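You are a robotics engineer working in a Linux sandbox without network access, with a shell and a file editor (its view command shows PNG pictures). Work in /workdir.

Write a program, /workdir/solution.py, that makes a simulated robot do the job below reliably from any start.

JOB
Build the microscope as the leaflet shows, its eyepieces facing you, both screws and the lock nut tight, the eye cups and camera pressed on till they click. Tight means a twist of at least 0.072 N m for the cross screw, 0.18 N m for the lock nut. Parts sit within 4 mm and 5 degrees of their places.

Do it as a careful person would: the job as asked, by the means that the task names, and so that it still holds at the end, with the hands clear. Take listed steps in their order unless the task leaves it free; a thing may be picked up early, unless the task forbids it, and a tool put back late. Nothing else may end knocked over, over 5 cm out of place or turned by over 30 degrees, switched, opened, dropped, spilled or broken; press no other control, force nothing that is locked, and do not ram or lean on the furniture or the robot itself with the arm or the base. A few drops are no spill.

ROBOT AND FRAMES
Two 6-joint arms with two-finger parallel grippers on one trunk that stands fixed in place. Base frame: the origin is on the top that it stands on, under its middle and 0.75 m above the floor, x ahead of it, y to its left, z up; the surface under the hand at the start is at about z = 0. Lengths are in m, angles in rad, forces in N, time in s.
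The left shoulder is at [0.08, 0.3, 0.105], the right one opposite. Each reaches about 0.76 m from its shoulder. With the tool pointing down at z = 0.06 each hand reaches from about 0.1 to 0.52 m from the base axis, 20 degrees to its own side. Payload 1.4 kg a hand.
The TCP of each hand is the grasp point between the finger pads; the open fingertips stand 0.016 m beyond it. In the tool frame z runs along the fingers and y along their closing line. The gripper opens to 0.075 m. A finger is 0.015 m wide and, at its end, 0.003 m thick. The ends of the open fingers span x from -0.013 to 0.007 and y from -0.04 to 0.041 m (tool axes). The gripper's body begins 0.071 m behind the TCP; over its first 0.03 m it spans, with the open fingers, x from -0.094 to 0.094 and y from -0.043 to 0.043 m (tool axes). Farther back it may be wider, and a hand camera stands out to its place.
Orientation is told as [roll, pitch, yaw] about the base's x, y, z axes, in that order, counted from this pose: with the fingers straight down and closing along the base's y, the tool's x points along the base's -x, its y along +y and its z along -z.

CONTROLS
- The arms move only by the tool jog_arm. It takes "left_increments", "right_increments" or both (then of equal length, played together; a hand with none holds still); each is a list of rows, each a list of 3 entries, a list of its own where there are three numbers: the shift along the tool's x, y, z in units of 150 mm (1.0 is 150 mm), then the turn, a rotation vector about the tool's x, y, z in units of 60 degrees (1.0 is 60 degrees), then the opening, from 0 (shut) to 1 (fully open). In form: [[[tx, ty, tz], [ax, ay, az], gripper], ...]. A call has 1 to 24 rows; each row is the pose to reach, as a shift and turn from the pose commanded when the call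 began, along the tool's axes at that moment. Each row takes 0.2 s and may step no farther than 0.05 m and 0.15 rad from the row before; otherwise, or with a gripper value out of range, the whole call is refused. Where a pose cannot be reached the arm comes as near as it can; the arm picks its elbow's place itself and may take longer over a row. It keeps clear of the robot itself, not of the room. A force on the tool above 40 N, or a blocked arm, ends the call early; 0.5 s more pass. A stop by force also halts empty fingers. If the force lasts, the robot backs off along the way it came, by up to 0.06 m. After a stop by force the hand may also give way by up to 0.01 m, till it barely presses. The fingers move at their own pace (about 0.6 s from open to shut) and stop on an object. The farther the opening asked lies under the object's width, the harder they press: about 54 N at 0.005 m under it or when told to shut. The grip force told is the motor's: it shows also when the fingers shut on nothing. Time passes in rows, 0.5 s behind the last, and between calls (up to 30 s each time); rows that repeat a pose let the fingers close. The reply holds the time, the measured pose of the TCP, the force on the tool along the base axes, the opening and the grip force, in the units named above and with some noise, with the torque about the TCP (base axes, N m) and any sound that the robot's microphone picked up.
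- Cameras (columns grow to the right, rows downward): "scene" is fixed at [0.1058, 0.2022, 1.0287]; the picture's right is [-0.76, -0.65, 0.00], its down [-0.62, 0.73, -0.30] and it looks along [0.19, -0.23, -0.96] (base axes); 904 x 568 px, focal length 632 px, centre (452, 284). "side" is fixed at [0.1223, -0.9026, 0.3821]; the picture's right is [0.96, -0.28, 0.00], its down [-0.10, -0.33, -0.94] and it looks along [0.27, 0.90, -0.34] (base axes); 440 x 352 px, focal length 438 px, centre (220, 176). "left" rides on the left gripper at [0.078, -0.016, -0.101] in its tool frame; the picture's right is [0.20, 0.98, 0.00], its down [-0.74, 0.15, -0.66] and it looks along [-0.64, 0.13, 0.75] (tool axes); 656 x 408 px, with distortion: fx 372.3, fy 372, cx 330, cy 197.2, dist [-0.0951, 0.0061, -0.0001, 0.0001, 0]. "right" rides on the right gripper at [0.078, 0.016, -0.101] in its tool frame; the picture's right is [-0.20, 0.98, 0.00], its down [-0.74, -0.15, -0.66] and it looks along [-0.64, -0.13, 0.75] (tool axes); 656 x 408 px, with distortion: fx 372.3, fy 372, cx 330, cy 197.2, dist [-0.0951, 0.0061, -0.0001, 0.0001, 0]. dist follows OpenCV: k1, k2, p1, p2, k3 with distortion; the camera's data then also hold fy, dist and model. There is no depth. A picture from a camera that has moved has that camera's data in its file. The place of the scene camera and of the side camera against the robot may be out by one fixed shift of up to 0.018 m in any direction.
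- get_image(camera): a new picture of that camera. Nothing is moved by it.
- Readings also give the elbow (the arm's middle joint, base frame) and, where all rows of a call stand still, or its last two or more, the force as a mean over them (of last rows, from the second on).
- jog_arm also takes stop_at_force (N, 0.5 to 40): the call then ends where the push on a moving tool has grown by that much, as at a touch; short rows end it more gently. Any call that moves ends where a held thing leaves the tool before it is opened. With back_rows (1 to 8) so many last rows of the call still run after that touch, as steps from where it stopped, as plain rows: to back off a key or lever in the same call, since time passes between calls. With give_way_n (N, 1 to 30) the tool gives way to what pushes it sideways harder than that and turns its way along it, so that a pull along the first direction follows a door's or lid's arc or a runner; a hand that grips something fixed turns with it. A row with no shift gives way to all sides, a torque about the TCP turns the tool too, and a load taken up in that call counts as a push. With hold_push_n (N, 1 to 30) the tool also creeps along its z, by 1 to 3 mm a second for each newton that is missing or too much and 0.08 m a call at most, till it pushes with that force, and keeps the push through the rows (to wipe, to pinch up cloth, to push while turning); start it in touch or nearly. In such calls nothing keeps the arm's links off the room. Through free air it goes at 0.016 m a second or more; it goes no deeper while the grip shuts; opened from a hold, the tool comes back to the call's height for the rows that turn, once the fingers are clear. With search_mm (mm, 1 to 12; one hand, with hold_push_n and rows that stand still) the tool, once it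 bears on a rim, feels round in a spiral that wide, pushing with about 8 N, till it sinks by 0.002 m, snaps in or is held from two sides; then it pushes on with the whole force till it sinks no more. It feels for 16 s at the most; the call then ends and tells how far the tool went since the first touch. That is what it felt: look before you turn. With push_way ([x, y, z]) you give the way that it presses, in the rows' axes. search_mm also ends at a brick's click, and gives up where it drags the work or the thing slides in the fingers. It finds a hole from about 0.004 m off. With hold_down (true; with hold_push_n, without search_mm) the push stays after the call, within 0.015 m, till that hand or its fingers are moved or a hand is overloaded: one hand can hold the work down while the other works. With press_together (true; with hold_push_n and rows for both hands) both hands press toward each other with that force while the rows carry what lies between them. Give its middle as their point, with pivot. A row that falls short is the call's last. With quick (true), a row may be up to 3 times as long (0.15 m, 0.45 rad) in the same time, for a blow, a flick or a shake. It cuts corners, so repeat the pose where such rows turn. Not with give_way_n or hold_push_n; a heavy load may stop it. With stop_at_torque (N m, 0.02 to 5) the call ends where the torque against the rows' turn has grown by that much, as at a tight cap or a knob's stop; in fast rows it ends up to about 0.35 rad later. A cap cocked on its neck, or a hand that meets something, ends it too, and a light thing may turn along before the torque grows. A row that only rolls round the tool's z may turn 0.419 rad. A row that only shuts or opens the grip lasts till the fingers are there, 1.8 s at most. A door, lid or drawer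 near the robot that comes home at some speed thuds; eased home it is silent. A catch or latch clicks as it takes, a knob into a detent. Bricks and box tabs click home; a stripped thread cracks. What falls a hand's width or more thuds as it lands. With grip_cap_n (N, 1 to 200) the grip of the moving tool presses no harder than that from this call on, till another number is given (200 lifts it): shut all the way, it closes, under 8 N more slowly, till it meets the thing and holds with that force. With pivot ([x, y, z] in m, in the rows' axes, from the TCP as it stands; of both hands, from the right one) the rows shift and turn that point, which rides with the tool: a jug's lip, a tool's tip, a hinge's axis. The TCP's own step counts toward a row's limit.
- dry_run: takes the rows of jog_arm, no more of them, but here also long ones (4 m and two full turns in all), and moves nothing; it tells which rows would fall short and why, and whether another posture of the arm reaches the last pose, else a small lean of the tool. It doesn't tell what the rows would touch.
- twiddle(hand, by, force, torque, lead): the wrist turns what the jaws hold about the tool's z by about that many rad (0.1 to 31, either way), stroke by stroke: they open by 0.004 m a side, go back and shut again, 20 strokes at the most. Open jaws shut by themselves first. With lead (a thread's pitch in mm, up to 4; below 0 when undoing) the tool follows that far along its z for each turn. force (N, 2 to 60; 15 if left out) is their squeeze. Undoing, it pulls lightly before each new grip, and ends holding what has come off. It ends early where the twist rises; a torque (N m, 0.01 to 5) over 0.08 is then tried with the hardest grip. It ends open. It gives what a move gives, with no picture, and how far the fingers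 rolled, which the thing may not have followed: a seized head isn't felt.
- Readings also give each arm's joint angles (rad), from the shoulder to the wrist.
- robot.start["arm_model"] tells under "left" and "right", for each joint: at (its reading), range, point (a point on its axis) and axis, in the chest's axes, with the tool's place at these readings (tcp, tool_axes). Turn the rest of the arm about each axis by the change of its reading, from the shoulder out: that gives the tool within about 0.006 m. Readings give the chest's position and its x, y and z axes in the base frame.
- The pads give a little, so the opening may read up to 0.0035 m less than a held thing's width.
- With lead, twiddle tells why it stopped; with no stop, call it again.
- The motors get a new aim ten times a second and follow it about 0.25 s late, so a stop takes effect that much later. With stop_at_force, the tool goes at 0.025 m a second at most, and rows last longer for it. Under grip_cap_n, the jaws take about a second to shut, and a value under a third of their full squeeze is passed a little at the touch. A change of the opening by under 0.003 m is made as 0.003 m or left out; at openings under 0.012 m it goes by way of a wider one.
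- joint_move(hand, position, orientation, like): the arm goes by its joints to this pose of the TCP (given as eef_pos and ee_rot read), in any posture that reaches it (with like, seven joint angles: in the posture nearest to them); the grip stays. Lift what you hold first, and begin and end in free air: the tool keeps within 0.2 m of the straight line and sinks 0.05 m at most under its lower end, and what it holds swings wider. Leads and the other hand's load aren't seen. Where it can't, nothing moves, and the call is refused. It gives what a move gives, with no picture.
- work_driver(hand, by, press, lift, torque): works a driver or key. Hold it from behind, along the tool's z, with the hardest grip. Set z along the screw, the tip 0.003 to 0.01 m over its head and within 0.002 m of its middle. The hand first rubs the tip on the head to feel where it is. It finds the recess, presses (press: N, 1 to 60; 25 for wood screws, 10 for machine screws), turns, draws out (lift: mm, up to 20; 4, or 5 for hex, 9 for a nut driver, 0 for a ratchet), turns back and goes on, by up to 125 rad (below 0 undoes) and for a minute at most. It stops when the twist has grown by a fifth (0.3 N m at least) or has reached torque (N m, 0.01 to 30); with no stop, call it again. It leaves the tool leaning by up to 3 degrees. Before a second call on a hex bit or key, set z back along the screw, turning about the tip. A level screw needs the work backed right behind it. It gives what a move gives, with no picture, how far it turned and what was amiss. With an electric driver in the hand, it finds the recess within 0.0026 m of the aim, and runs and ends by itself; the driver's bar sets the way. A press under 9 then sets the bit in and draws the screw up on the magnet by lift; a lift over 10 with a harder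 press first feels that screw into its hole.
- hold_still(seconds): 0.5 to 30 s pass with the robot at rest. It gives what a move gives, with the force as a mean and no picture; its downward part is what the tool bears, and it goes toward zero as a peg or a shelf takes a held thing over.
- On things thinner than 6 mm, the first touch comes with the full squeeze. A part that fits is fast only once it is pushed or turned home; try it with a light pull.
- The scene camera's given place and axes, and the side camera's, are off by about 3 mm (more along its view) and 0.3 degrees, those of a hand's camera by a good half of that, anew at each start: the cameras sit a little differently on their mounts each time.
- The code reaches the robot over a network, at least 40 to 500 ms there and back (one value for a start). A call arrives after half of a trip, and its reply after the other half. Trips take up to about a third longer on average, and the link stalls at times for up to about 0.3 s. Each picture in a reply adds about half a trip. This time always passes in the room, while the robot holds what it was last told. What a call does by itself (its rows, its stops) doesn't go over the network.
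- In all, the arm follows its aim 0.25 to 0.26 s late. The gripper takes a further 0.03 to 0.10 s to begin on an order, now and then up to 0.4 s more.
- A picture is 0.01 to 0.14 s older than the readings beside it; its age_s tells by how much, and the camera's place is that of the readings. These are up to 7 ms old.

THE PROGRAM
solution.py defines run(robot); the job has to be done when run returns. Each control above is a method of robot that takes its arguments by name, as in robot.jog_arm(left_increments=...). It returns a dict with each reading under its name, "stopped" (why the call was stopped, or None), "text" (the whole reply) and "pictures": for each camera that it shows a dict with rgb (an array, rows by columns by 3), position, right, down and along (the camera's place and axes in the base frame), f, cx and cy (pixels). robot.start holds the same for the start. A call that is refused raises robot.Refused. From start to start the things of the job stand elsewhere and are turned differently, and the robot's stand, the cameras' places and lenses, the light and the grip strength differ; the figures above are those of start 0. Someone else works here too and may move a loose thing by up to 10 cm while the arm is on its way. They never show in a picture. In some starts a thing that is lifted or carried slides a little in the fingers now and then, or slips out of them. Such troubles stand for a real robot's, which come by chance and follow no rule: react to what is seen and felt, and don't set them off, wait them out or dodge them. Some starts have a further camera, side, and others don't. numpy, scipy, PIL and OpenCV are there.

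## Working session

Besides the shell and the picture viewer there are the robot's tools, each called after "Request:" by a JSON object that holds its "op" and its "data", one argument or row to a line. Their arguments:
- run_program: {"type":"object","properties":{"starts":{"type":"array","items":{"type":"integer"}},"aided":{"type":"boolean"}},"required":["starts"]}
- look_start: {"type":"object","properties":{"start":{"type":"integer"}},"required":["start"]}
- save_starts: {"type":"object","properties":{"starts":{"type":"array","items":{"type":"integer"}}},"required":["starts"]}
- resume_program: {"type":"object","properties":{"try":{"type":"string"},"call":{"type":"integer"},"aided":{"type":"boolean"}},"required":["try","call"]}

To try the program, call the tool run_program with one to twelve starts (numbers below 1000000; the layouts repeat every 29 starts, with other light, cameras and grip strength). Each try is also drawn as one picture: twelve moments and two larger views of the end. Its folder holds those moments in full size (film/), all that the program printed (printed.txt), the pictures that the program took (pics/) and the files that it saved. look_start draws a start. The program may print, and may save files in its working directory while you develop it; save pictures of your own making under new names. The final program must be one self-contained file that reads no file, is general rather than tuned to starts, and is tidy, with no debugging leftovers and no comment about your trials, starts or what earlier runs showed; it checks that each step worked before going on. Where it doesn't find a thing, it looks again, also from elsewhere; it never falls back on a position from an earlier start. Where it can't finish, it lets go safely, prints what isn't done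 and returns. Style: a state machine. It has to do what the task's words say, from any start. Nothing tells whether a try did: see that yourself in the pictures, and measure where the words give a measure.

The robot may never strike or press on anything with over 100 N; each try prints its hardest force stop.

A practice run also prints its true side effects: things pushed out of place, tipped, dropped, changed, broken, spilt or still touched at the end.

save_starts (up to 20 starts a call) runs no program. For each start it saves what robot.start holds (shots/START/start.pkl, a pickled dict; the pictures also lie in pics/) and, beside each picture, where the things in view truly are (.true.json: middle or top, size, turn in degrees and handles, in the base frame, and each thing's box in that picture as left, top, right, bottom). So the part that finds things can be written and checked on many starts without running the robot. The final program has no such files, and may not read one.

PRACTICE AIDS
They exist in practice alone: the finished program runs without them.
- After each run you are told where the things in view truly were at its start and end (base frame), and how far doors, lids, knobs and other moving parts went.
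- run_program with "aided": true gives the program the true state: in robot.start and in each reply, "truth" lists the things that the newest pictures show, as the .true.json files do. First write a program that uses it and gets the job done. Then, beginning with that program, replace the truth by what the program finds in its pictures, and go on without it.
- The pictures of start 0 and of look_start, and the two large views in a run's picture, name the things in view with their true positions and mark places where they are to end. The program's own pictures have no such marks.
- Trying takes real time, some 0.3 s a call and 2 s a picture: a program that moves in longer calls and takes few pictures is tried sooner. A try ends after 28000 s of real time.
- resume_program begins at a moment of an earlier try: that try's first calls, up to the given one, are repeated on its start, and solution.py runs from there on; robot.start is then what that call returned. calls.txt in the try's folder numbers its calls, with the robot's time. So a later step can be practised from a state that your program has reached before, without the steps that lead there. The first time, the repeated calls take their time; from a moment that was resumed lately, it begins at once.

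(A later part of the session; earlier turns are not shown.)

```bash
cd /workdir/src; cat f_belief.py g_world.py
```

```text
from e_kin import *
# ---------------------------------------------------------------------------------------------
# What is believed: one Kalman filter over the errors of the arms, the cameras and the parts.


class Belief:
    def __init__(self):
        self.P, self.members = np.zeros((0, 0)), []

    def enter(self, member, covariance):
        n = len(self.P)
        self.P = np.pad(self.P, (0, 6))
        self.P[n:, n:] = covariance
        self.members.append(member)
        return slice(n, n + 6)

    def observe(self, J, H, b):
        """Takes in a measurement of J times the error, given as information H and b."""
        PJ = self.P @ J.T
        gain = np.linalg.inv(np.eye(len(H)) + H @ J @ PJ)
        error = PJ @ gain @ b
        self.P -= PJ @ gain @ H @ PJ.T
        self.P = (self.P + self.P.T) / 2
        for member in self.members:
            member.correct(error[member.slot])


class Numbers:
    """Six uncertain numbers."""

    def __init__(self, belief, values, deviations):
        self.x = np.array(values, float)
        self.slot = belief.enter(self, np.diag(np.square(deviations)))

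    def correct(self, error):
        self.x += error


class Frame:
    """An uncertain pose, fixed to a parent or (with none) to the table."""

    def __init__(self, belief, parent, T, covariance):
        self.belief, self.parent, self.local = belief, parent, T
        self.slot = belief.enter(self, covariance)

    def correct(self, error):
        self.local = self.local @ nudge(error)

    @property
    def T(self):
        return self.local if self.parent is None else self.parent.T @ self.local

    def sensitivity(self):
        """How the pose moves, in its own axes, with the filter's errors."""
        if self.parent is None:
            J = np.zeros((6, len(self.belief.P)))
        else:
            J = adjoint(inv(self.local)) @ self.parent.sensitivity()
        J[:, self.slot] += np.eye(6)
        return J

    def against(self, other):
        """The pose in the frame of other, and its sensitivity."""
        if other is None:
            return self.T, self.sensitivity()
        T = inv(other.T) @ self.T
        return T, self.sensitivity() - adjoint(inv(T)) @ other.sensitivity()

    def doubt(self, other=None):
        J = self.against(other)[1]
        return J @ self.belief.P @ J.T

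    def attach(self, parent):
        self.local, J = self.against(parent)
        self.parent, P = parent, self.belief.P
        P[self.slot] = J @ P
        P[:, self.slot] = P @ J.T

    def loosen(self, covariance):
        self.belief.P[self.slot, self.slot] += covariance

    def reset(self, parent, T, covariance):
        self.parent, self.local, P = parent, T, self.belief.P
        P[self.slot] = P[:, self.slot] = 0
        self.loosen(covariance)

    def measure(self, other, error, covariance, axes=np.eye(6)):
        """Takes in that the pose against other is off by error, along these of its own axes."""
        H = np.linalg.inv(covariance)
        self.belief.observe(axes @ self.against(other)[1], H, H @ error)


class Tool(Frame):
    """Where a hand truly is. Its own pose is the part of the error that changes with the posture."""

    PLAY = 0.12 * DEG

    def __init__(self, belief, hand, q):
        self.hand, self.q, self.width, self.load, self.slack = hand, q, 75 * MM, 0.0, 0.0
        self.root = Frame(belief, None, pose(ROOT[hand]), spread(4 * MM, 0.7))
        self.offsets = Numbers(belief, np.zeros(6), np.array([0.7, 0.7, 0.7, 2, 2, 2.5]) * DEG)
        self.give = Numbers(belief, np.array([0, 0.03, 0.02, 0.4, 0.55, 0.6]) * DEG,
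                            np.array([0.01, 0.04, 0.06, 0.25, 0.3, 0.3]) * DEG)
        super().__init__(belief, None, np.eye(4), self.wobble())
        self.camera = Frame(belief, self, MOUNT[hand], spread(1.5 * MM, 0.25))

    def wobble(self, degrees=(0.05, 0.04, 0.04, 0.08, 0.09, 0.08), metres=0.2 * MM):
        J = joint_motions(self.hand, self.q) * degrees * DEG
        return J @ J.T + spread(metres, 0.0)

    def torques(self, q):
        """What the weights turn the joints with."""
        torques = np.zeros(6)
        _, upper, fore, wrist, palm, tool = links(self.hand, q)
        masses = ((1.47, upper, (0, 0, 0.13), 2), (0.98, fore, (0, 0, 0.13), 3), (0.47, wrist, (0, 0, 0.04), 4),
                  (0.4, palm, (0, 0, 0), 5), (0.7, tool, (-0.035, 0, -0.087), 6), (self.load, tool, (0, 0, 0), 6))
        places = np.array([T[:3, 3] for T in (upper, upper, fore, wrist, palm, palm)])
        axes = np.array([(0, 0, 1), upper[:3, 1], fore[:3, 1], wrist[:3, 1], -palm[:3, 0], palm[:3, 2]])
        for mass, T, centre, n in masses:
            lever = apply(T, centre) - places[:n]
            torques[:n] += 9.81 * mass * (lever[:, 0] * axes[:n, 1] - lever[:, 1] * axes[:n, 0])
        return torques

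    def sag(self, q):
        """How far the links lie off their motors, by weight and by the play in the gears."""
        torques = self.torques(q)
        return self.give.x * torques + self.PLAY * np.tanh(torques / 0.1) + (self.slack, 0, 0, 0, 0, 0)

    def true_joints(self, q):
        return q + self.offsets.x + self.sag(q)

    def at(self, q):
        return self.root.T @ pose(-ROOT[self.hand]) @ forward(self.hand, self.true_joints(q)) @ self.local

    def frames(self, q):
        """About where the links are at these readings."""
        place = self.root.local @ pose(-ROOT[self.hand])
        return [place @ T for T in links(self.hand, q + self.offsets.x + self.droop)]

    def balls(self, q, opening):
        frames = self.frames(q)
        return np.vstack([moved(frames[5], hand_balls(self.hand, opening)), arm_balls(frames)])

    def rough_joints(self, T):
        """About the readings at which the hand has this pose, or None."""
        q = inverse(self.hand, pose(ROOT[self.hand]) @ inv(self.root.local) @ T)
        return None if q is None else q - self.offsets.x - self.droop

    def joints_for(self, T):
        q = self.rough_joints(T @ inv(self.local))
        return None if q is None else q + self.droop - self.sag(q)

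    @property
    def droop(self):
        return self.give.x * (0, 4, 4, 0.5, 0, 0) + self.PLAY * np.array([0, 1, 1, 1, 0, 0])

    @property
    def T(self):
        return self.at(self.q)

    def sensitivity(self):
        J = adjoint(inv(self.T) @ self.root.T) @ self.root.sensitivity()
        J[:, self.offsets.slot] = joint_motions(self.hand, self.true_joints(self.q))
        J[:, self.give.slot] = J[:, self.offsets.slot] * self.torques(self.q)
        J[:, self.slot] = np.eye(6)
        return J

    def read(self, T, swing=0.0):
        """Takes a new reading of the pose. swing is the first joint's last clear turn, where that is known."""
        q = inverse(self.hand, T)
        if q is None:
            return
        swing = swing or q[0] - self.q[0]
        kept, P = math.exp(-norm(q - self.q) / 0.5), self.belief.P
        self.q, self.local = q, nudge(kept * twist(self.local))
        slack, self.slack = self.slack, float(np.clip(self.slack - swing, -self.PLAY, self.PLAY))
        P[self.slot] *= kept
        P[:, self.slot] *= kept
        self.loosen((1 - kept ** 2) * self.wobble() + self.wobble(np.eye(6)[0] * 0.2 * abs(slack - self.slack) / DEG, 0))
from f_belief import *
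# ---------------------------------------------------------------------------------------------
# The things on the table, followed from picture to picture.


def on_table(T, metres, degrees):
    """The covariance of a thing that rests on the table and may slide and turn there."""
    A = adjoint(inv(T) @ shift(T[0, 3], T[1, 3], 0))
    return A @ spread((metres, metres, 0.05 * MM), np.array([0.03, 0.03, degrees])) @ A.T


def loosely(shape, metres, degrees):
    """The covariance of a thing that may shift any way and turn about its middle."""
    A = adjoint(pose(shape.centre))
    return A @ spread(metres, degrees) @ A.T


class Thing(Frame):
    """A thing is loose while it has no parent; else it is in a hand or built in."""

    def __init__(self, belief, kind):
        super().__init__(belief, None, np.eye(4), np.zeros((6, 6)))
        self.kind, self.shape, self.known, self.misses = kind, kind.shape, False, 0

    def put(self, T, metres, degrees):
        self.reset(None, T, on_table(T, metres, degrees if self.kind.folds or T[2, 2] < 0.9 else 0.1))
        self.known, self.misses = True, 0

    def relabel(self, T):
        """Takes a pose that leaves the thing alike as its pose."""
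        A, P = adjoint(inv(T) @ self.T), self.belief.P
        self.local = self.local @ inv(self.T) @ T
        P[self.slot] = A @ P[self.slot]
        P[:, self.slot] = P[:, self.slot] @ A.T

    def nudged(self):
        """The covariance of an unnoticed push or slip."""
        if self.parent is None:
            return on_table(self.T, 5 * MM, 6 if self.kind.folds or self.T[2, 2] < 0.9 else 0.1)
        return loosely(self.shape, 3 * MM, np.array([4, 4, 6 if self.kind.folds else 0.1]))


class View:
    """A picture, the camera that took it, and how well each thing was seen in it."""

    def __init__(self, picture, camera):
        self.picture, self.camera = picture, camera
        self.quality, self.amount = {}, {}

    def shows(self, thing):
        return self.quality.get(thing, 0.0) > SEEN

    def lacks(self, thing):
        return self.amount.get(thing, 0.0) > 20 and self.quality[thing] < SEEN


SEEN = 0.45
ROBOT = [(STAND, np.eye(4))] + [(ARM_FOOT, shift(x, y, 0)) for x, y, _ in ROOT.values()]


def note(*words):
    pass


class Table:
    """A map of where the table has been seen bare, and where something unknown lies on it."""

    CELL, CORNER, SIZE, CLUTTER = 5 * MM, np.array([-0.06, -0.86]), (150, 300), 0.025

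    def __init__(self):
        self.points = np.c_[np.indices(self.SIZE).reshape(2, -1).T * self.CELL + self.CORNER, np.zeros(np.prod(self.SIZE))]
        self.bare, self.taken = np.zeros(self.SIZE, bool), np.zeros(self.SIZE, bool)
        self.room = np.ones(self.SIZE)

    def spacing(self, mask):
        return cv2.distanceTransform(mask.astype(np.uint8), cv2.DIST_L2, 5).clip(0, 200) * self.CELL

    def mark(self, bare, taken):
        self.bare |= bare.reshape(self.SIZE)
        self.taken |= taken.reshape(self.SIZE)
        self.room = self.spacing(self.bare | ~self.taken)

    def distances(self, points):
        """How far points are from the table and from the unknown things on it."""
        i, j = np.clip(np.round((points[:, :2] - self.CORNER) / self.CELL).astype(int), 0, np.array(self.SIZE) - 1).T
        return np.minimum(points[:, 2], np.hypot(self.room[i, j], np.maximum(points[:, 2] - self.CLUTTER, 0)))

    def clear_points(self, radius):
        x, y, _ = self.points.T
        return self.points[(self.spacing(self.bare).ravel() > radius) & (x > 0.05) & (x < 0.62)][::3]


class World:
    def __init__(self, start):
        self.belief = Belief()
        self.tools = {hand: Tool(self.belief, hand, inverse(hand, told_pose(start, hand))) for hand in HANDS}
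        self.cameras = {hand: tool.camera for hand, tool in self.tools.items()}
        self.cameras["scene"] = Frame(self.belief, None, camera_pose(start["pictures"]["scene"]), spread(10 * MM, 0.5))
        self.things = [Thing(self.belief, kind) for kind in [BASE, *(step.kind for step in STEPS), BLOCK, LEAFLET, LEAFLET]]
        self.base, self.table = self.things[0], Table()

    def known(self):
        return [thing for thing in self.things if thing.known]

    def view(self, data, name):
        """Makes a view of a camera's picture, with the robot masked out."""
        picture, camera = Picture(data), self.cameras[name]
        back = inv(camera.T)
        for hand, tool in self.tools.items():
            if hand == name:
                for hull in finger_hulls(hand, tool.width):
                    picture.cover(apply(inv(camera.local), hull), 4, picture.free)
            else:
                picture.cover_balls(moved(back, tool.balls(tool.q, tool.width)))
        return View(picture, camera)

    def fit(self, view, thing, extra=0.0):
        back = inv(view.camera.T)
        bodies = [(t.shape, t.T) for t in [thing] + [t for t in view.amount if t is not thing and t.known]] + ROBOT
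        return Fit(view.picture, [(shape, back @ T) for shape, T in bodies], thing.doubt(view.camera) + extra)

    def observe(self, view, thing):
        """Fits a thing to a view and corrects the belief by it."""
        best, tool = self.fit(view, thing), view.camera.parent
        view.amount[thing] = best.amount
        if best.amount < 6:
            return
        if best.solve().quality < 0.7 and best.amount > 15:
            wide = self.fit(view, thing, thing.nudged()).solve()
            if wide.quality > max(best.quality + 0.15, 0.55):
                note("  nudged", thing.kind.name, best.quality, wide.quality, wide.x)
                thing.loosen(thing.nudged())
                if tool and not any(view.shows(t) and t.parent is not tool for t in view.quality):
                    tool.loosen(6 * tool.wobble())
                best = wide
        view.quality[thing] = best.quality if best.misfit < 40 else 0.0
        if view.shows(thing):
            self.belief.observe(thing.against(view.camera)[1], *best.information())

    def follow(self, view):
        """Fits the known things to a view, the plainest first."""
        back = inv(view.camera.T)
        view.amount = {t: 0.0 for t in self.known() if view.picture.may_show(apply(back @ t.T, t.shape.centre), t.shape.radius)}
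        amounts = {t: self.fit(view, t).amount * {BASE: 3, LEAFLET: 0.01}.get(t.kind, 1) for t in view.amount}
        for thing in sorted(amounts, key=lambda t: -amounts[t]):
            self.observe(view, thing)
        return view
```

```bash
cd /workdir/src; cat h_find.py h_space.py i_plan.py
```

```text
from g_world import *
# ---------------------------------------------------------------------------------------------
# Finding things in a picture: patches that aren't table are compared with each kind's looks.

# For each colour, the least and most brightness and paleness of a top, then of a wall.
# Both are reckoned against the table: paleness 0 is its hue, 1 is grey, and more is bluish.
LOOKS = {WHITE: (-0.4, 9, 0.5, 1.6, -1.0, 9, -0.2, 1.6), BLACK: (-9, -0.25, 0.0, 1.75, -9, -0.45, -0.5, 1.75),
         GREY: (-0.8, 0.25, 0.4, 1.7, -9, 0.0, -0.3, 1.7), STEEL: (-0.8, 9, 0.35, 1.7, -1.1, 9, -0.4, 1.7),
         BLUE: (-9, 9, 1.75, 99, -9, 9, 1.3, 99), LENS: (-9, 9, 1.0, 99, -9, 9, 0.5, 99),
         RED: (-9, 9, -99, 99, -9, 9, -99, 99), YELLOW: (-0.6, 9, -99, 0.5, -9, 9, -99, 0.5),
         PAPER: (-1.5, 9, 0.3, 9, -1.5, 9, 0.3, 9), PINE: (-0.5, 9, -0.9, 0.35, -1.2, 9, -0.9, 0.35)}
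AROUND = 2 * WOOD


class Search:
    """What a view shows besides the known things."""

    def __init__(self, world, view):
        self.world, self.view, self.picture = world, view, view.picture
        self.open = self.picture.free.copy()
        self.back = inv(view.camera.T)
        self.bodies = [(shape, self.back @ T) for shape, T in ROBOT]
        for shape, T in self.bodies + [(t.shape, self.back @ t.T) for t in view.amount if t.known]:
            self.explain(shape, T)
        self.maps = self.classify()

    def explain(self, shape, T):
        for solid in shape.solids:
            points = apply(T, solid.skin(max(min(solid.outer), solid.height / 4) / 2))
            self.picture.cover(points, 3, self.open)

    def on_table(self, uv, z=0.0):
        T = inv(self.back)
        rays = self.picture.rays(uv) @ T[:3, :3].T
        return T[:3, 3] + rays * ((z - T[2, 3]) / np.minimum(rays[:, 2:], -1e-3))

    def classify(self):
        """For each colour and side, a map of how much each pixel speaks for it; None with no table in view."""
        g = np.log(self.picture.image + 10)
        light, red, yellow = g.mean(-1), g[..., 0] - g[..., 1], g[..., 1] - g[..., 2]
        uv = np.argwhere(self.open[::4, ::4])[:, ::-1] * 4
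        x, y, _ = self.on_table(uv).T
        u, v = uv[(x > -0.03) & (x < 0.6) & (y > -0.7) & (y < 0.6)].T
        warm = (red[v, u] > 0.08) & (red[v, u] < 0.42) & (yellow[v, u] > 0.22) & (yellow[v, u] < 0.55)
        if warm.sum() < 300:
            return None
        u, v = u[warm], v[warm]
        red, yellow = red - np.median(red[v, u]), yellow - np.median(yellow[v, u])
        pale = -(0.18 * red + 0.25 * yellow) / 0.095
        hue = (np.abs(pale) < 0.35) & (red < 0.15)
        share = (hue & (light > np.median(light[v, u]) - 0.7)).astype(np.float32)
        light = light - (cv2.blur(light * share, (101, 101)) + 0.02 * np.median(light[v, u])) / (cv2.blur(share, (101, 101)) + 0.02)
        self.wood = hue & (light > -0.6)
        maps = np.zeros((2 * len(ALBEDO), *light.shape), np.float32)
        maps[AROUND] = np.where(self.wood, 1, -1) * self.open
        for colour, limits in LOOKS.items():
            for side, (dark, bright, least, most) in enumerate((limits[:4], limits[4:])):
                fits = (light > dark) & (light < bright) & (pale > least) & (pale < most) & ((red > 0.2) == (colour == RED))
                maps[2 * colour + side] = np.where(fits, np.where(self.wood, 0.3, 1), -1) * self.open
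        return maps

    def pattern(self, shape, T, count):
        """Points over a body as the camera sees it and on the table round it, with the map for each."""
        uv = self.picture.project(apply(self.back @ T, shape.rows[:, :3]))
        low, high = np.clip([uv.min(0), uv.max(0)], -60, np.array(self.open.shape[::-1]) + 60)
        step = max(math.sqrt(np.prod(high - low) / count), 1.0)
        rim = math.ceil(2.5 / step)
        us, vs = (np.arange(a - (rim + 1) * step, b + (rim + 2) * step, step) for a, b in zip(low, high))
        uv = grid(us, vs, 0)[:, :2]
        rays = self.picture.rays(uv)
        depth, what = cast([(shape, self.back @ T)], rays)
        inside = (what[:, 0] == 0).reshape(len(vs), len(us)).astype(np.uint8)
        near, far = (cv2.dilate(inside, np.ones((2 * k + 1,) * 2, np.uint8)).ravel() > 0 for k in (rim - 1, rim))
        around, inside = self.on_table(uv[far & ~near]), inside.ravel() > 0
        around = around[around[:, 0] < 0.67]
        points = np.vstack([apply(inv(self.back), rays[inside] * depth[inside, None]), around])
        return points, np.r_[2 * what[inside, 3] + (what[inside, 2] > 0), np.full(len(around), AROUND)].astype(int)

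    def likeness(self, shape, T, shifts=np.zeros((1, 3)), count=900):
        """How well the colours in and round a body agree with the picture, under each shift."""
        points, labels = self.pattern(shape, T, count)
        uv = self.picture.project(apply(self.back, points + shifts[:, None]))
        u, v = np.moveaxis(np.clip(np.round(uv).astype(int), 0, np.array(self.open.shape[::-1]) - 1), -1, 0)
        votes, least = self.maps[labels, v, u] * self.open[v, u], 0.3 if shape is LEAFLET.shape else 0.75
        inner, outer = (votes[:, part].sum(1) / np.maximum(self.open[v, u][:, part].sum(1), least * part.sum() + 1)
                        for part in (labels != AROUND, labels == AROUND))
        return 0.6 * inner + 0.4 * outer

    def guess(self, kind, middle, reach, rests, yaws):
        """The pose near a point at which the colours agree best, and how well."""
        steps = np.linspace(-reach, reach, 11)
        shifts, best = grid(steps, steps, 0.0), (-1.0, None)
        for rest in rests:
            lying = rest[2, 2] < 0.9
            for yaw in yaws or np.arange(0, 360 // (1 if lying else kind.folds or 360), 15):
                T = rz(yaw * DEG) @ rest
                T = shift(*(middle - apply(T, kind.shape.centre))[:2], 0) @ T
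                scores = self.likeness(kind.shape, T, shifts, 150)
                best = max(best, (scores.max(), pose(shifts[scores.argmax()]) @ T), key=lambda b: b[0])
        return best

    def patches(self):
        """The middle, width and mean votes of each patch that is neither table nor known."""
        mask = cv2.morphologyEx((self.open & ~self.wood).astype(np.uint8), cv2.MORPH_CLOSE, np.ones((3, 3), np.uint8))
        count, labels, stats, middles = cv2.connectedComponentsWithStats(mask)
        for k in sorted(range(1, count), key=lambda k: -stats[k, 4]):
            x, y, w, h, area = stats[k]
            place = self.on_table(middles[k][None])[0]
            scale = apply(self.back, place)[2] / self.picture.f[0]
            if area > 5 and -0.03 < place[0] < 0.75 and -0.9 < place[1] < 0.5 and 0 < scale < 3 * MM:
                own = labels[y:y + h, x:x + w] == k
                if self.open[y:y + h, x:x + w][own].mean() > 0.7:
                    yield middles[k], math.sqrt(area) * scale, (self.maps[:, y:y + h, x:x + w][:, own] > 0).mean(1)

    def confirm(self, kind, T, metres, degrees):
        """Fits a guess to the edges. Gives its worth and pose."""
        if not (kind.folds or T[2, 2] < 0.9):
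            degrees = 0.1
        A = adjoint(inv(T) @ self.view.camera.T)
        prior = on_table(T, metres, degrees) + A @ self.view.camera.doubt() @ A.T
        others = [(t.shape, self.back @ t.T) for t in self.view.amount if t.known]
        fit = Fit(self.picture, [(kind.shape, self.back @ T)] + others + self.bodies, prior)
        if fit.amount < 5 or fit.solve().quality < SEEN:
            return 0.0, T
        T = inv(self.back) @ fit.T
        return fit.quality + self.likeness(kind.shape, T)[0], T

    def adopt(self, thing, T):
        """Takes a thing to be at rest at about T, and lets this view place it."""
        rest = min(thing.kind.rests, key=lambda rest: norm(rest[2] - T[2]))
        level = turn_onto(T[:3, :3] @ rest[2, :3], UP) @ pose(R=T[:3, :3])
        middle = apply(T, thing.shape.centre)
        eye = self.view.camera.T[:3, 3]
        height = apply(rest, thing.shape.centre)[2]
        middle = eye + (middle - eye) * (height - eye[2]) / (middle[2] - eye[2])
        thing.put(pose(middle) @ level @ pose(-thing.shape.centre), 0.03, 20)
        camera = self.view.camera
        error = twist(inv(inv(camera.T) @ thing.T) @ self.back @ T)
        thing.measure(camera, error, loosely(thing.shape, 0.004 * norm(middle - eye), 2))
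        self.world.observe(self.view, thing)
        self.explain(thing.shape, self.back @ T)

    def run(self, fallen=False):
        """Looks for the things that aren't known. With fallen, also for such as lie on their sides."""
        if self.maps is None:
            return
        for thing in self.world.things[-2:]:
            if not thing.known:
                guesses = [self.guess(LEAFLET, (0.6, y, 0), 0.06, LEAFLET.rests, (-8, 0, 8)) for y in np.arange(-0.6, 0.7, 0.12)]
                score, T = max(guesses, key=lambda g: g[0])
                worth, T = self.confirm(LEAFLET, T, 8 * MM, 3) if score > 0.5 else (0, T)
                note("   leaflet", score, worth, T[:2, 3], yaw_of(T) / DEG)
                if worth < 1.2:
                    break
                self.adopt(thing, T)
        for middle, size, votes in self.patches():
            wanted = {t.kind: t for t in self.world.things[:-2] if not t.known}
            guesses = []
            for kind in wanted:
                if kind.sizes[0] < size < kind.sizes[1] and max(votes[2 * kind.colour:2 * kind.colour + 2]) > 0.25:
                    rests = kind.rests if fallen else kind.rests[:1]
                    place = self.on_table(middle[None], apply(rests[0], kind.shape.centre)[2] if kind is not COLUMN else 0)[0]
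                    reach = 0.4 * kind.shape.radius + 2 * MM
                    guesses.append((*self.guess(kind, place, reach, rests, None), kind, reach))
            found = [(*self.confirm(kind, T, reach / 8 + MM, 6), kind)
                     for score, T, kind, reach in sorted(guesses, key=lambda g: -g[0])[:3] if score > 0.35]
            worth, T, kind = max(found, key=lambda f: f[0], default=(0, None, None))
            if found:
                note("   patch", middle.round(), size * 1000, *["%s %.2f" % (f[2].name, f[0]) for f in found])
            if worth > 1.2:
                self.adopt(wanted[kind], T)
        self.chart()

    def chart(self):
        table = self.world.table
        seen = apply(self.back, table.points)
        uv = self.picture.project(seen)
        near = (seen[:, 2] > 0.05) & (np.hypot(seen[:, 0], seen[:, 1]) < 1.3 * seen[:, 2])
        wood, taken = (near & (self.picture.sample(self.open & mask, uv, cv2.INTER_NEAREST) > 0) for mask in (self.wood, ~self.wood))
        table.mark(wood, taken)
from h_find import *
# ---------------------------------------------------------------------------------------------
# Keeping clear of things, and paths round them.

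FAR = 0.03
PARK = {"right": np.array([-1.2, -0.3, 1.6, 1.0, 0, 0]), "left": np.array([1.2, -0.3, 1.6, 1.0, 0, 0])}


class Space:
    """What one arm has to keep clear of: the table, these (shape, pose) pairs and the other arm."""

    def __init__(self, world, hand, bodies, parked=False):
        self.tool, other = world.tools[hand], world.tools[OTHER[hand]]
        self.table = world.table
        frames = other.frames(PARK[other.hand] if parked else other.q)
        self.other = np.vstack([arm_balls(frames), [*apply(frames[5], (-0.02, 0, -0.07)), 0.11]])
        self.bodies = [(shape, inv(T)) for shape, T in bodies + ROBOT]
        self.centres = np.array([apply(inv(back), shape.centre) for shape, back in self.bodies])
        self.radii = np.array([shape.radius for shape, _ in self.bodies])

    def distances(self, balls, count=None):
        """How far each ball is from the first count bodies, up to FAR."""
        P, r = balls[:, :3], balls[:, 3]
        d = np.minimum(self.table.distances(P) - r, FAR)
        middle = (P.min(0) + P.max(0)) / 2
        reach = (np.linalg.norm(P - middle, axis=1) + r).max() + FAR
        for k in np.flatnonzero((np.linalg.norm(self.centres - middle, axis=1) < self.radii + reach)[:count]):
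            shape, back = self.bodies[k]
            outside = np.maximum(np.abs(apply(back, P) - shape.centre) - (shape.high - shape.centre), 0)
            j = np.flatnonzero(np.sqrt((outside * outside).sum(1)) - r < d)
            if len(j):
                d[j] = np.minimum(d[j], shape.distance(apply(back, P[j])) - r[j])
        for *centre, radius in self.other[np.linalg.norm(self.other[:, :3] - middle, axis=1) < self.other[:, 3] + reach]:
            d = np.minimum(d, np.linalg.norm(P - centre, axis=1) - r - radius - 0.01)
        return d

    def gaps(self, q, opening, load=None, T=None):
        """The clearance of the fingers with their load, and that of the rest of the arm."""
        frames = self.tool.frames(q)
        balls = hand_balls(self.tool.hand, opening)
        if load is not None:
            balls = np.vstack([np.c_[load, np.zeros(len(load))], balls])
        d, n = self.distances(moved(frames[5] if T is None else T, balls)), len(PALM[self.tool.hand])
        arm = arm_balls(frames)
        hand = moved(frames[5], PALM[self.tool.hand][-7:])
        own = np.linalg.norm(hand[:, None, :3] - arm[:8, :3], axis=2) - hand[:, 3:] - arm[:8, 3] + 0.01
        return d[:-n].min(), min(d[-n:].min(), self.distances(arm[2:], -2).min(), own.min())

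    def path(self, start, goal, opening, load=None):
        """Joint waypoints from start to goal, or None."""
        ends = np.array([start, goal])
        tight = np.array([self.gaps(q, opening, load) for q in ends]) - 0.5 * MM

        def free(q):
            away = np.abs(ends - q).max(1, keepdims=True)
            return (self.gaps(q, opening, load) >= np.minimum(tight + 0.04 * away, 0.014).min(0)).all()

        def joined(a, b):
            n = int(np.abs(b - a) @ (0.5, 0.5, 0.4, 0.25, 0.2, 0.13) / 0.012) + 1
            return all(free(a + (b - a) * (k + 1) / n) for k in sorted(range(n), key=lambda k: -((k + 1) & -(k + 1))))

        if joined(start, goal):
            return [goal]
        rng, trees = np.random.default_rng(0), ([(start, None)], [(goal, None)])
        for attempt in range(500):
            side = attempt % 2
            aim = ends[side] + (ends[1 - side] - ends[side]) * rng.uniform(0, 0.7)
            aim = aim + rng.normal((0, -0.15, -0.1, -0.1, 0, 0), 0.08 + attempt / 400)
            aim, tips = np.clip(aim, JOINT_LOW + 0.08, JOINT_HIGH - 0.08), []
            for tree in (trees[side], trees[1 - side]):
                node = min(tree, key=lambda node: norm(node[0] - aim))
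                if not joined(node[0], aim):
                    break
                tips.append((aim, node))
                tree.append(tips[-1])
            if len(tips) == 2:
                first, second = (chain(tip) for tip in tips[::1 - 2 * side])
                points = first[::-1] + second[1:]
                kept = [0]
                while kept[-1] < len(points) - 1:
                    i = kept[-1]
                    kept.append(next(j for j in range(len(points) - 1, i, -1) if j == i + 1 or joined(points[i], points[j])))
                return [points[i] for i in kept[1:]]
        return None


def chain(node):
    return [node[0]] + (chain(node[1]) if node[1] else [])
from h_space import *
# ---------------------------------------------------------------------------------------------
# Choosing grips, and places on the table to change them.

APPROACH, HOVER = 40 * MM, 17 * MM
FINGER_GAP, BODY_GAP, JOINT_GAP = 0.8 * MM, 4 * MM, 0.07


class Stance:
    """A hand at a part: the part's pose, the grip, and the way in which the open hand comes and goes."""

    def __init__(self, hand, T, grip, way, opening, cost):
        self.hand, self.T, self.grip, self.way, self.opening, self.cost = hand, T, grip, way, opening, cost


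def sound_grips(kind):
    """The grips in which nothing but the pads meets the part."""
    def sound(grip):
        balls = moved(grip.T, hand_balls("right", grip.width + 2.5 * MM))
        d = kind.shape.distance(balls[:, :3]) - balls[:, 3] * (balls[:, 3] > 5 * MM)
        return d.min() > 0 and d[2 * len(FINGER):].min() > BODY_GAP
    return [grip for grip in kind.grips if sound(grip)]


class Planner:
    """Plans the handling of one thing. The things in ignored count as taken away."""

    def __init__(self, world, thing, ignored=()):
        self.world, self.thing, self.kind = world, thing, thing.kind
        self.others = [(t.shape, t.T) for t in world.known() if t is not thing and t not in ignored]
        self.spaces = {hand: Space(world, hand, self.others, True) for hand in HANDS}
        self.grips = sound_grips(self.kind)

    def strain(self, hand, T):
        """What a tool pose costs the joints; infinite where they don't reach it."""
        q = self.world.tools[hand].rough_joints(T)
        room = joint_room(q)
        return math.inf if room < JOINT_GAP else 0.03 / room + 0.1 * abs(q[4]) + 0.05 * abs(q[5]) + 0.2 * max(1.1 - q[2], 0)

    def crowding(self, hand, poses, opening):
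        """What the nearness of things costs along these tool poses; infinite where the hand meets one."""
        space, worst = self.spaces[hand], 0.0
        for T in poses:
            q = space.tool.rough_joints(T)
            if joint_room(q) < JOINT_GAP - 0.03:
                return math.inf
            finger, body = space.gaps(q, opening, T=T)
            if finger < FINGER_GAP or body < BODY_GAP:
                return math.inf
            worst = max(worst, 0.3 * MM / finger + 3 * MM / body)
        return worst

    def stance(self, hand, T, grip, rise, turns=None):
        """The best way to stand at the part in pose T, from where it can be raised by the vector rise."""
        options = sorted((self.strain(hand, T @ turn @ grip.T) + self.strain(hand, pose(rise) @ T @ turn @ grip.T), k)
                         for k, turn in enumerate(turns or self.kind.turns))
        for strain, k in options:
            if strain == math.inf:
                break
            P = T @ (turns or self.kind.turns)[k]
            tool = P @ grip.T
            shares = np.linspace(0, 1, int(norm(rise) / 0.02) + 2)
            cost = self.crowding(hand, [pose(rise * s) @ tool for s in shares], grip.width)
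            for gape in (16 * MM, 7 * MM) if cost < math.inf else ():
                opening = min(grip.width + gape, 75 * MM)
                for way in (-tool[:3, 2], unit(UP - tool[:3, 2]), UP):
                    poses = [pose(way * APPROACH * s) @ tool for s in (0, 0.3, 0.6, 1)]
                    balls = np.vstack([moved(inv(P) @ X, hand_balls(hand, opening)) for X in poses])
                    if (self.kind.shape.distance(balls[:, :3]) - balls[:, 3]).min() > 1.5 * MM:
                        coming = self.crowding(hand, poses, opening)
                        if coming < math.inf:
                            return Stance(hand, P, grip, way, opening, strain / 2 + max(cost, coming) + 2 * MM / gape)
        return None

    def picks(self, hand, T, grips, most):
        """Up to so many stances from which the part in pose T can be lifted, the best first."""
        found = []
        for grip in sorted(grips, key=lambda g: g.cost + min(self.strain(hand, T @ turn @ g.T) for turn in self.kind.turns)):
            found += filter(None, [self.stance(hand, T, grip, UP * HOVER)])
            if len(found) == most:
                break
        return sorted(found, key=lambda s: s.cost + s.grip.cost)

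    def fittings(self, hand, seat, step, grips):
        """The stances at which the part can be brought home to its seat, the best first."""
        rise = seat[:3, 2] * (step.depth - step.short + HOVER)
        found = [self.stance(hand, seat @ shift(0, 0, step.short), grip, rise) for grip in grips]
        return sorted(filter(None, found), key=lambda s: s.cost + s.grip.cost)

    def spots(self, near, avoid=None):
        """Free places on the table, the nearest to a point and the roomiest first."""
        size = min(self.kind.shape.high[:2] - self.kind.shape.centre[:2])
        points = self.world.table.clear_points(size + 0.015)
        if avoid is not None:
            points = points[avoid(points)]
        balls = np.c_[points[:, :2], np.full(len(points), 0.08), np.zeros(len(points))]
        room = np.full(len(points), 0.09)
        for shape, T in self.others + ROBOT:
            for z in (0.004, 0.03):
                balls[:, 2] = z
                room = np.minimum(room, shape.distance(apply(inv(T), balls[:, :3])) + (0.0 if shape.high[2] > 0.03 else 0.01))
        order = np.argsort(np.linalg.norm(points[:, :2] - near[:2], axis=1) - 3 * room)
        spots = []
        for p in points[order[room[order] > size + 0.02]]:
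            if all(norm(p - other) > 0.035 for other in spots):
                spots.append(p)
        return spots

    def rests(self, spot):
        """The poses in which the part can stand on a spot with room round it."""
        count = 12 // self.kind.folds if self.kind.folds else 1
        centre = self.kind.shape.centre * (1, 1, 0)
        poses = [pose(spot) @ rz(k * math.pi / 6) @ self.kind.rests[0] @ pose(-centre) for k in range(count)]
        skin = np.c_[self.kind.skin, np.zeros(len(self.kind.skin))]
        return [T for T in poses if self.spaces["right"].distances(moved(shift(0, 0, 0.02) @ T, skin)).min() > 0.012
                and min(shape.distance(apply(inv(X) @ T, self.kind.skin)).min() for shape, X in self.others) > 0.012]

    def transfer(self, picks, spots, onward=None):
        """A pick, and a stance to set the part down in, on a spot from which one of the onward grips takes it."""
        for spot in spots[:40]:
            found = []
            for T in self.rests(spot):
                later = self.picks("right", T, onward, 1) if onward else []
                if onward and not later:
                    continue
                for pick in picks:
                    put = self.stance(pick.hand, T, pick.grip, UP * HOVER)
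                    if put:
                        found.append((pick.cost + pick.grip.cost + put.cost + sum(s.cost + s.grip.cost for s in later), pick, put))
                        break
            if found:
                return min(found, key=lambda f: f[0])[1:]
        return None
```

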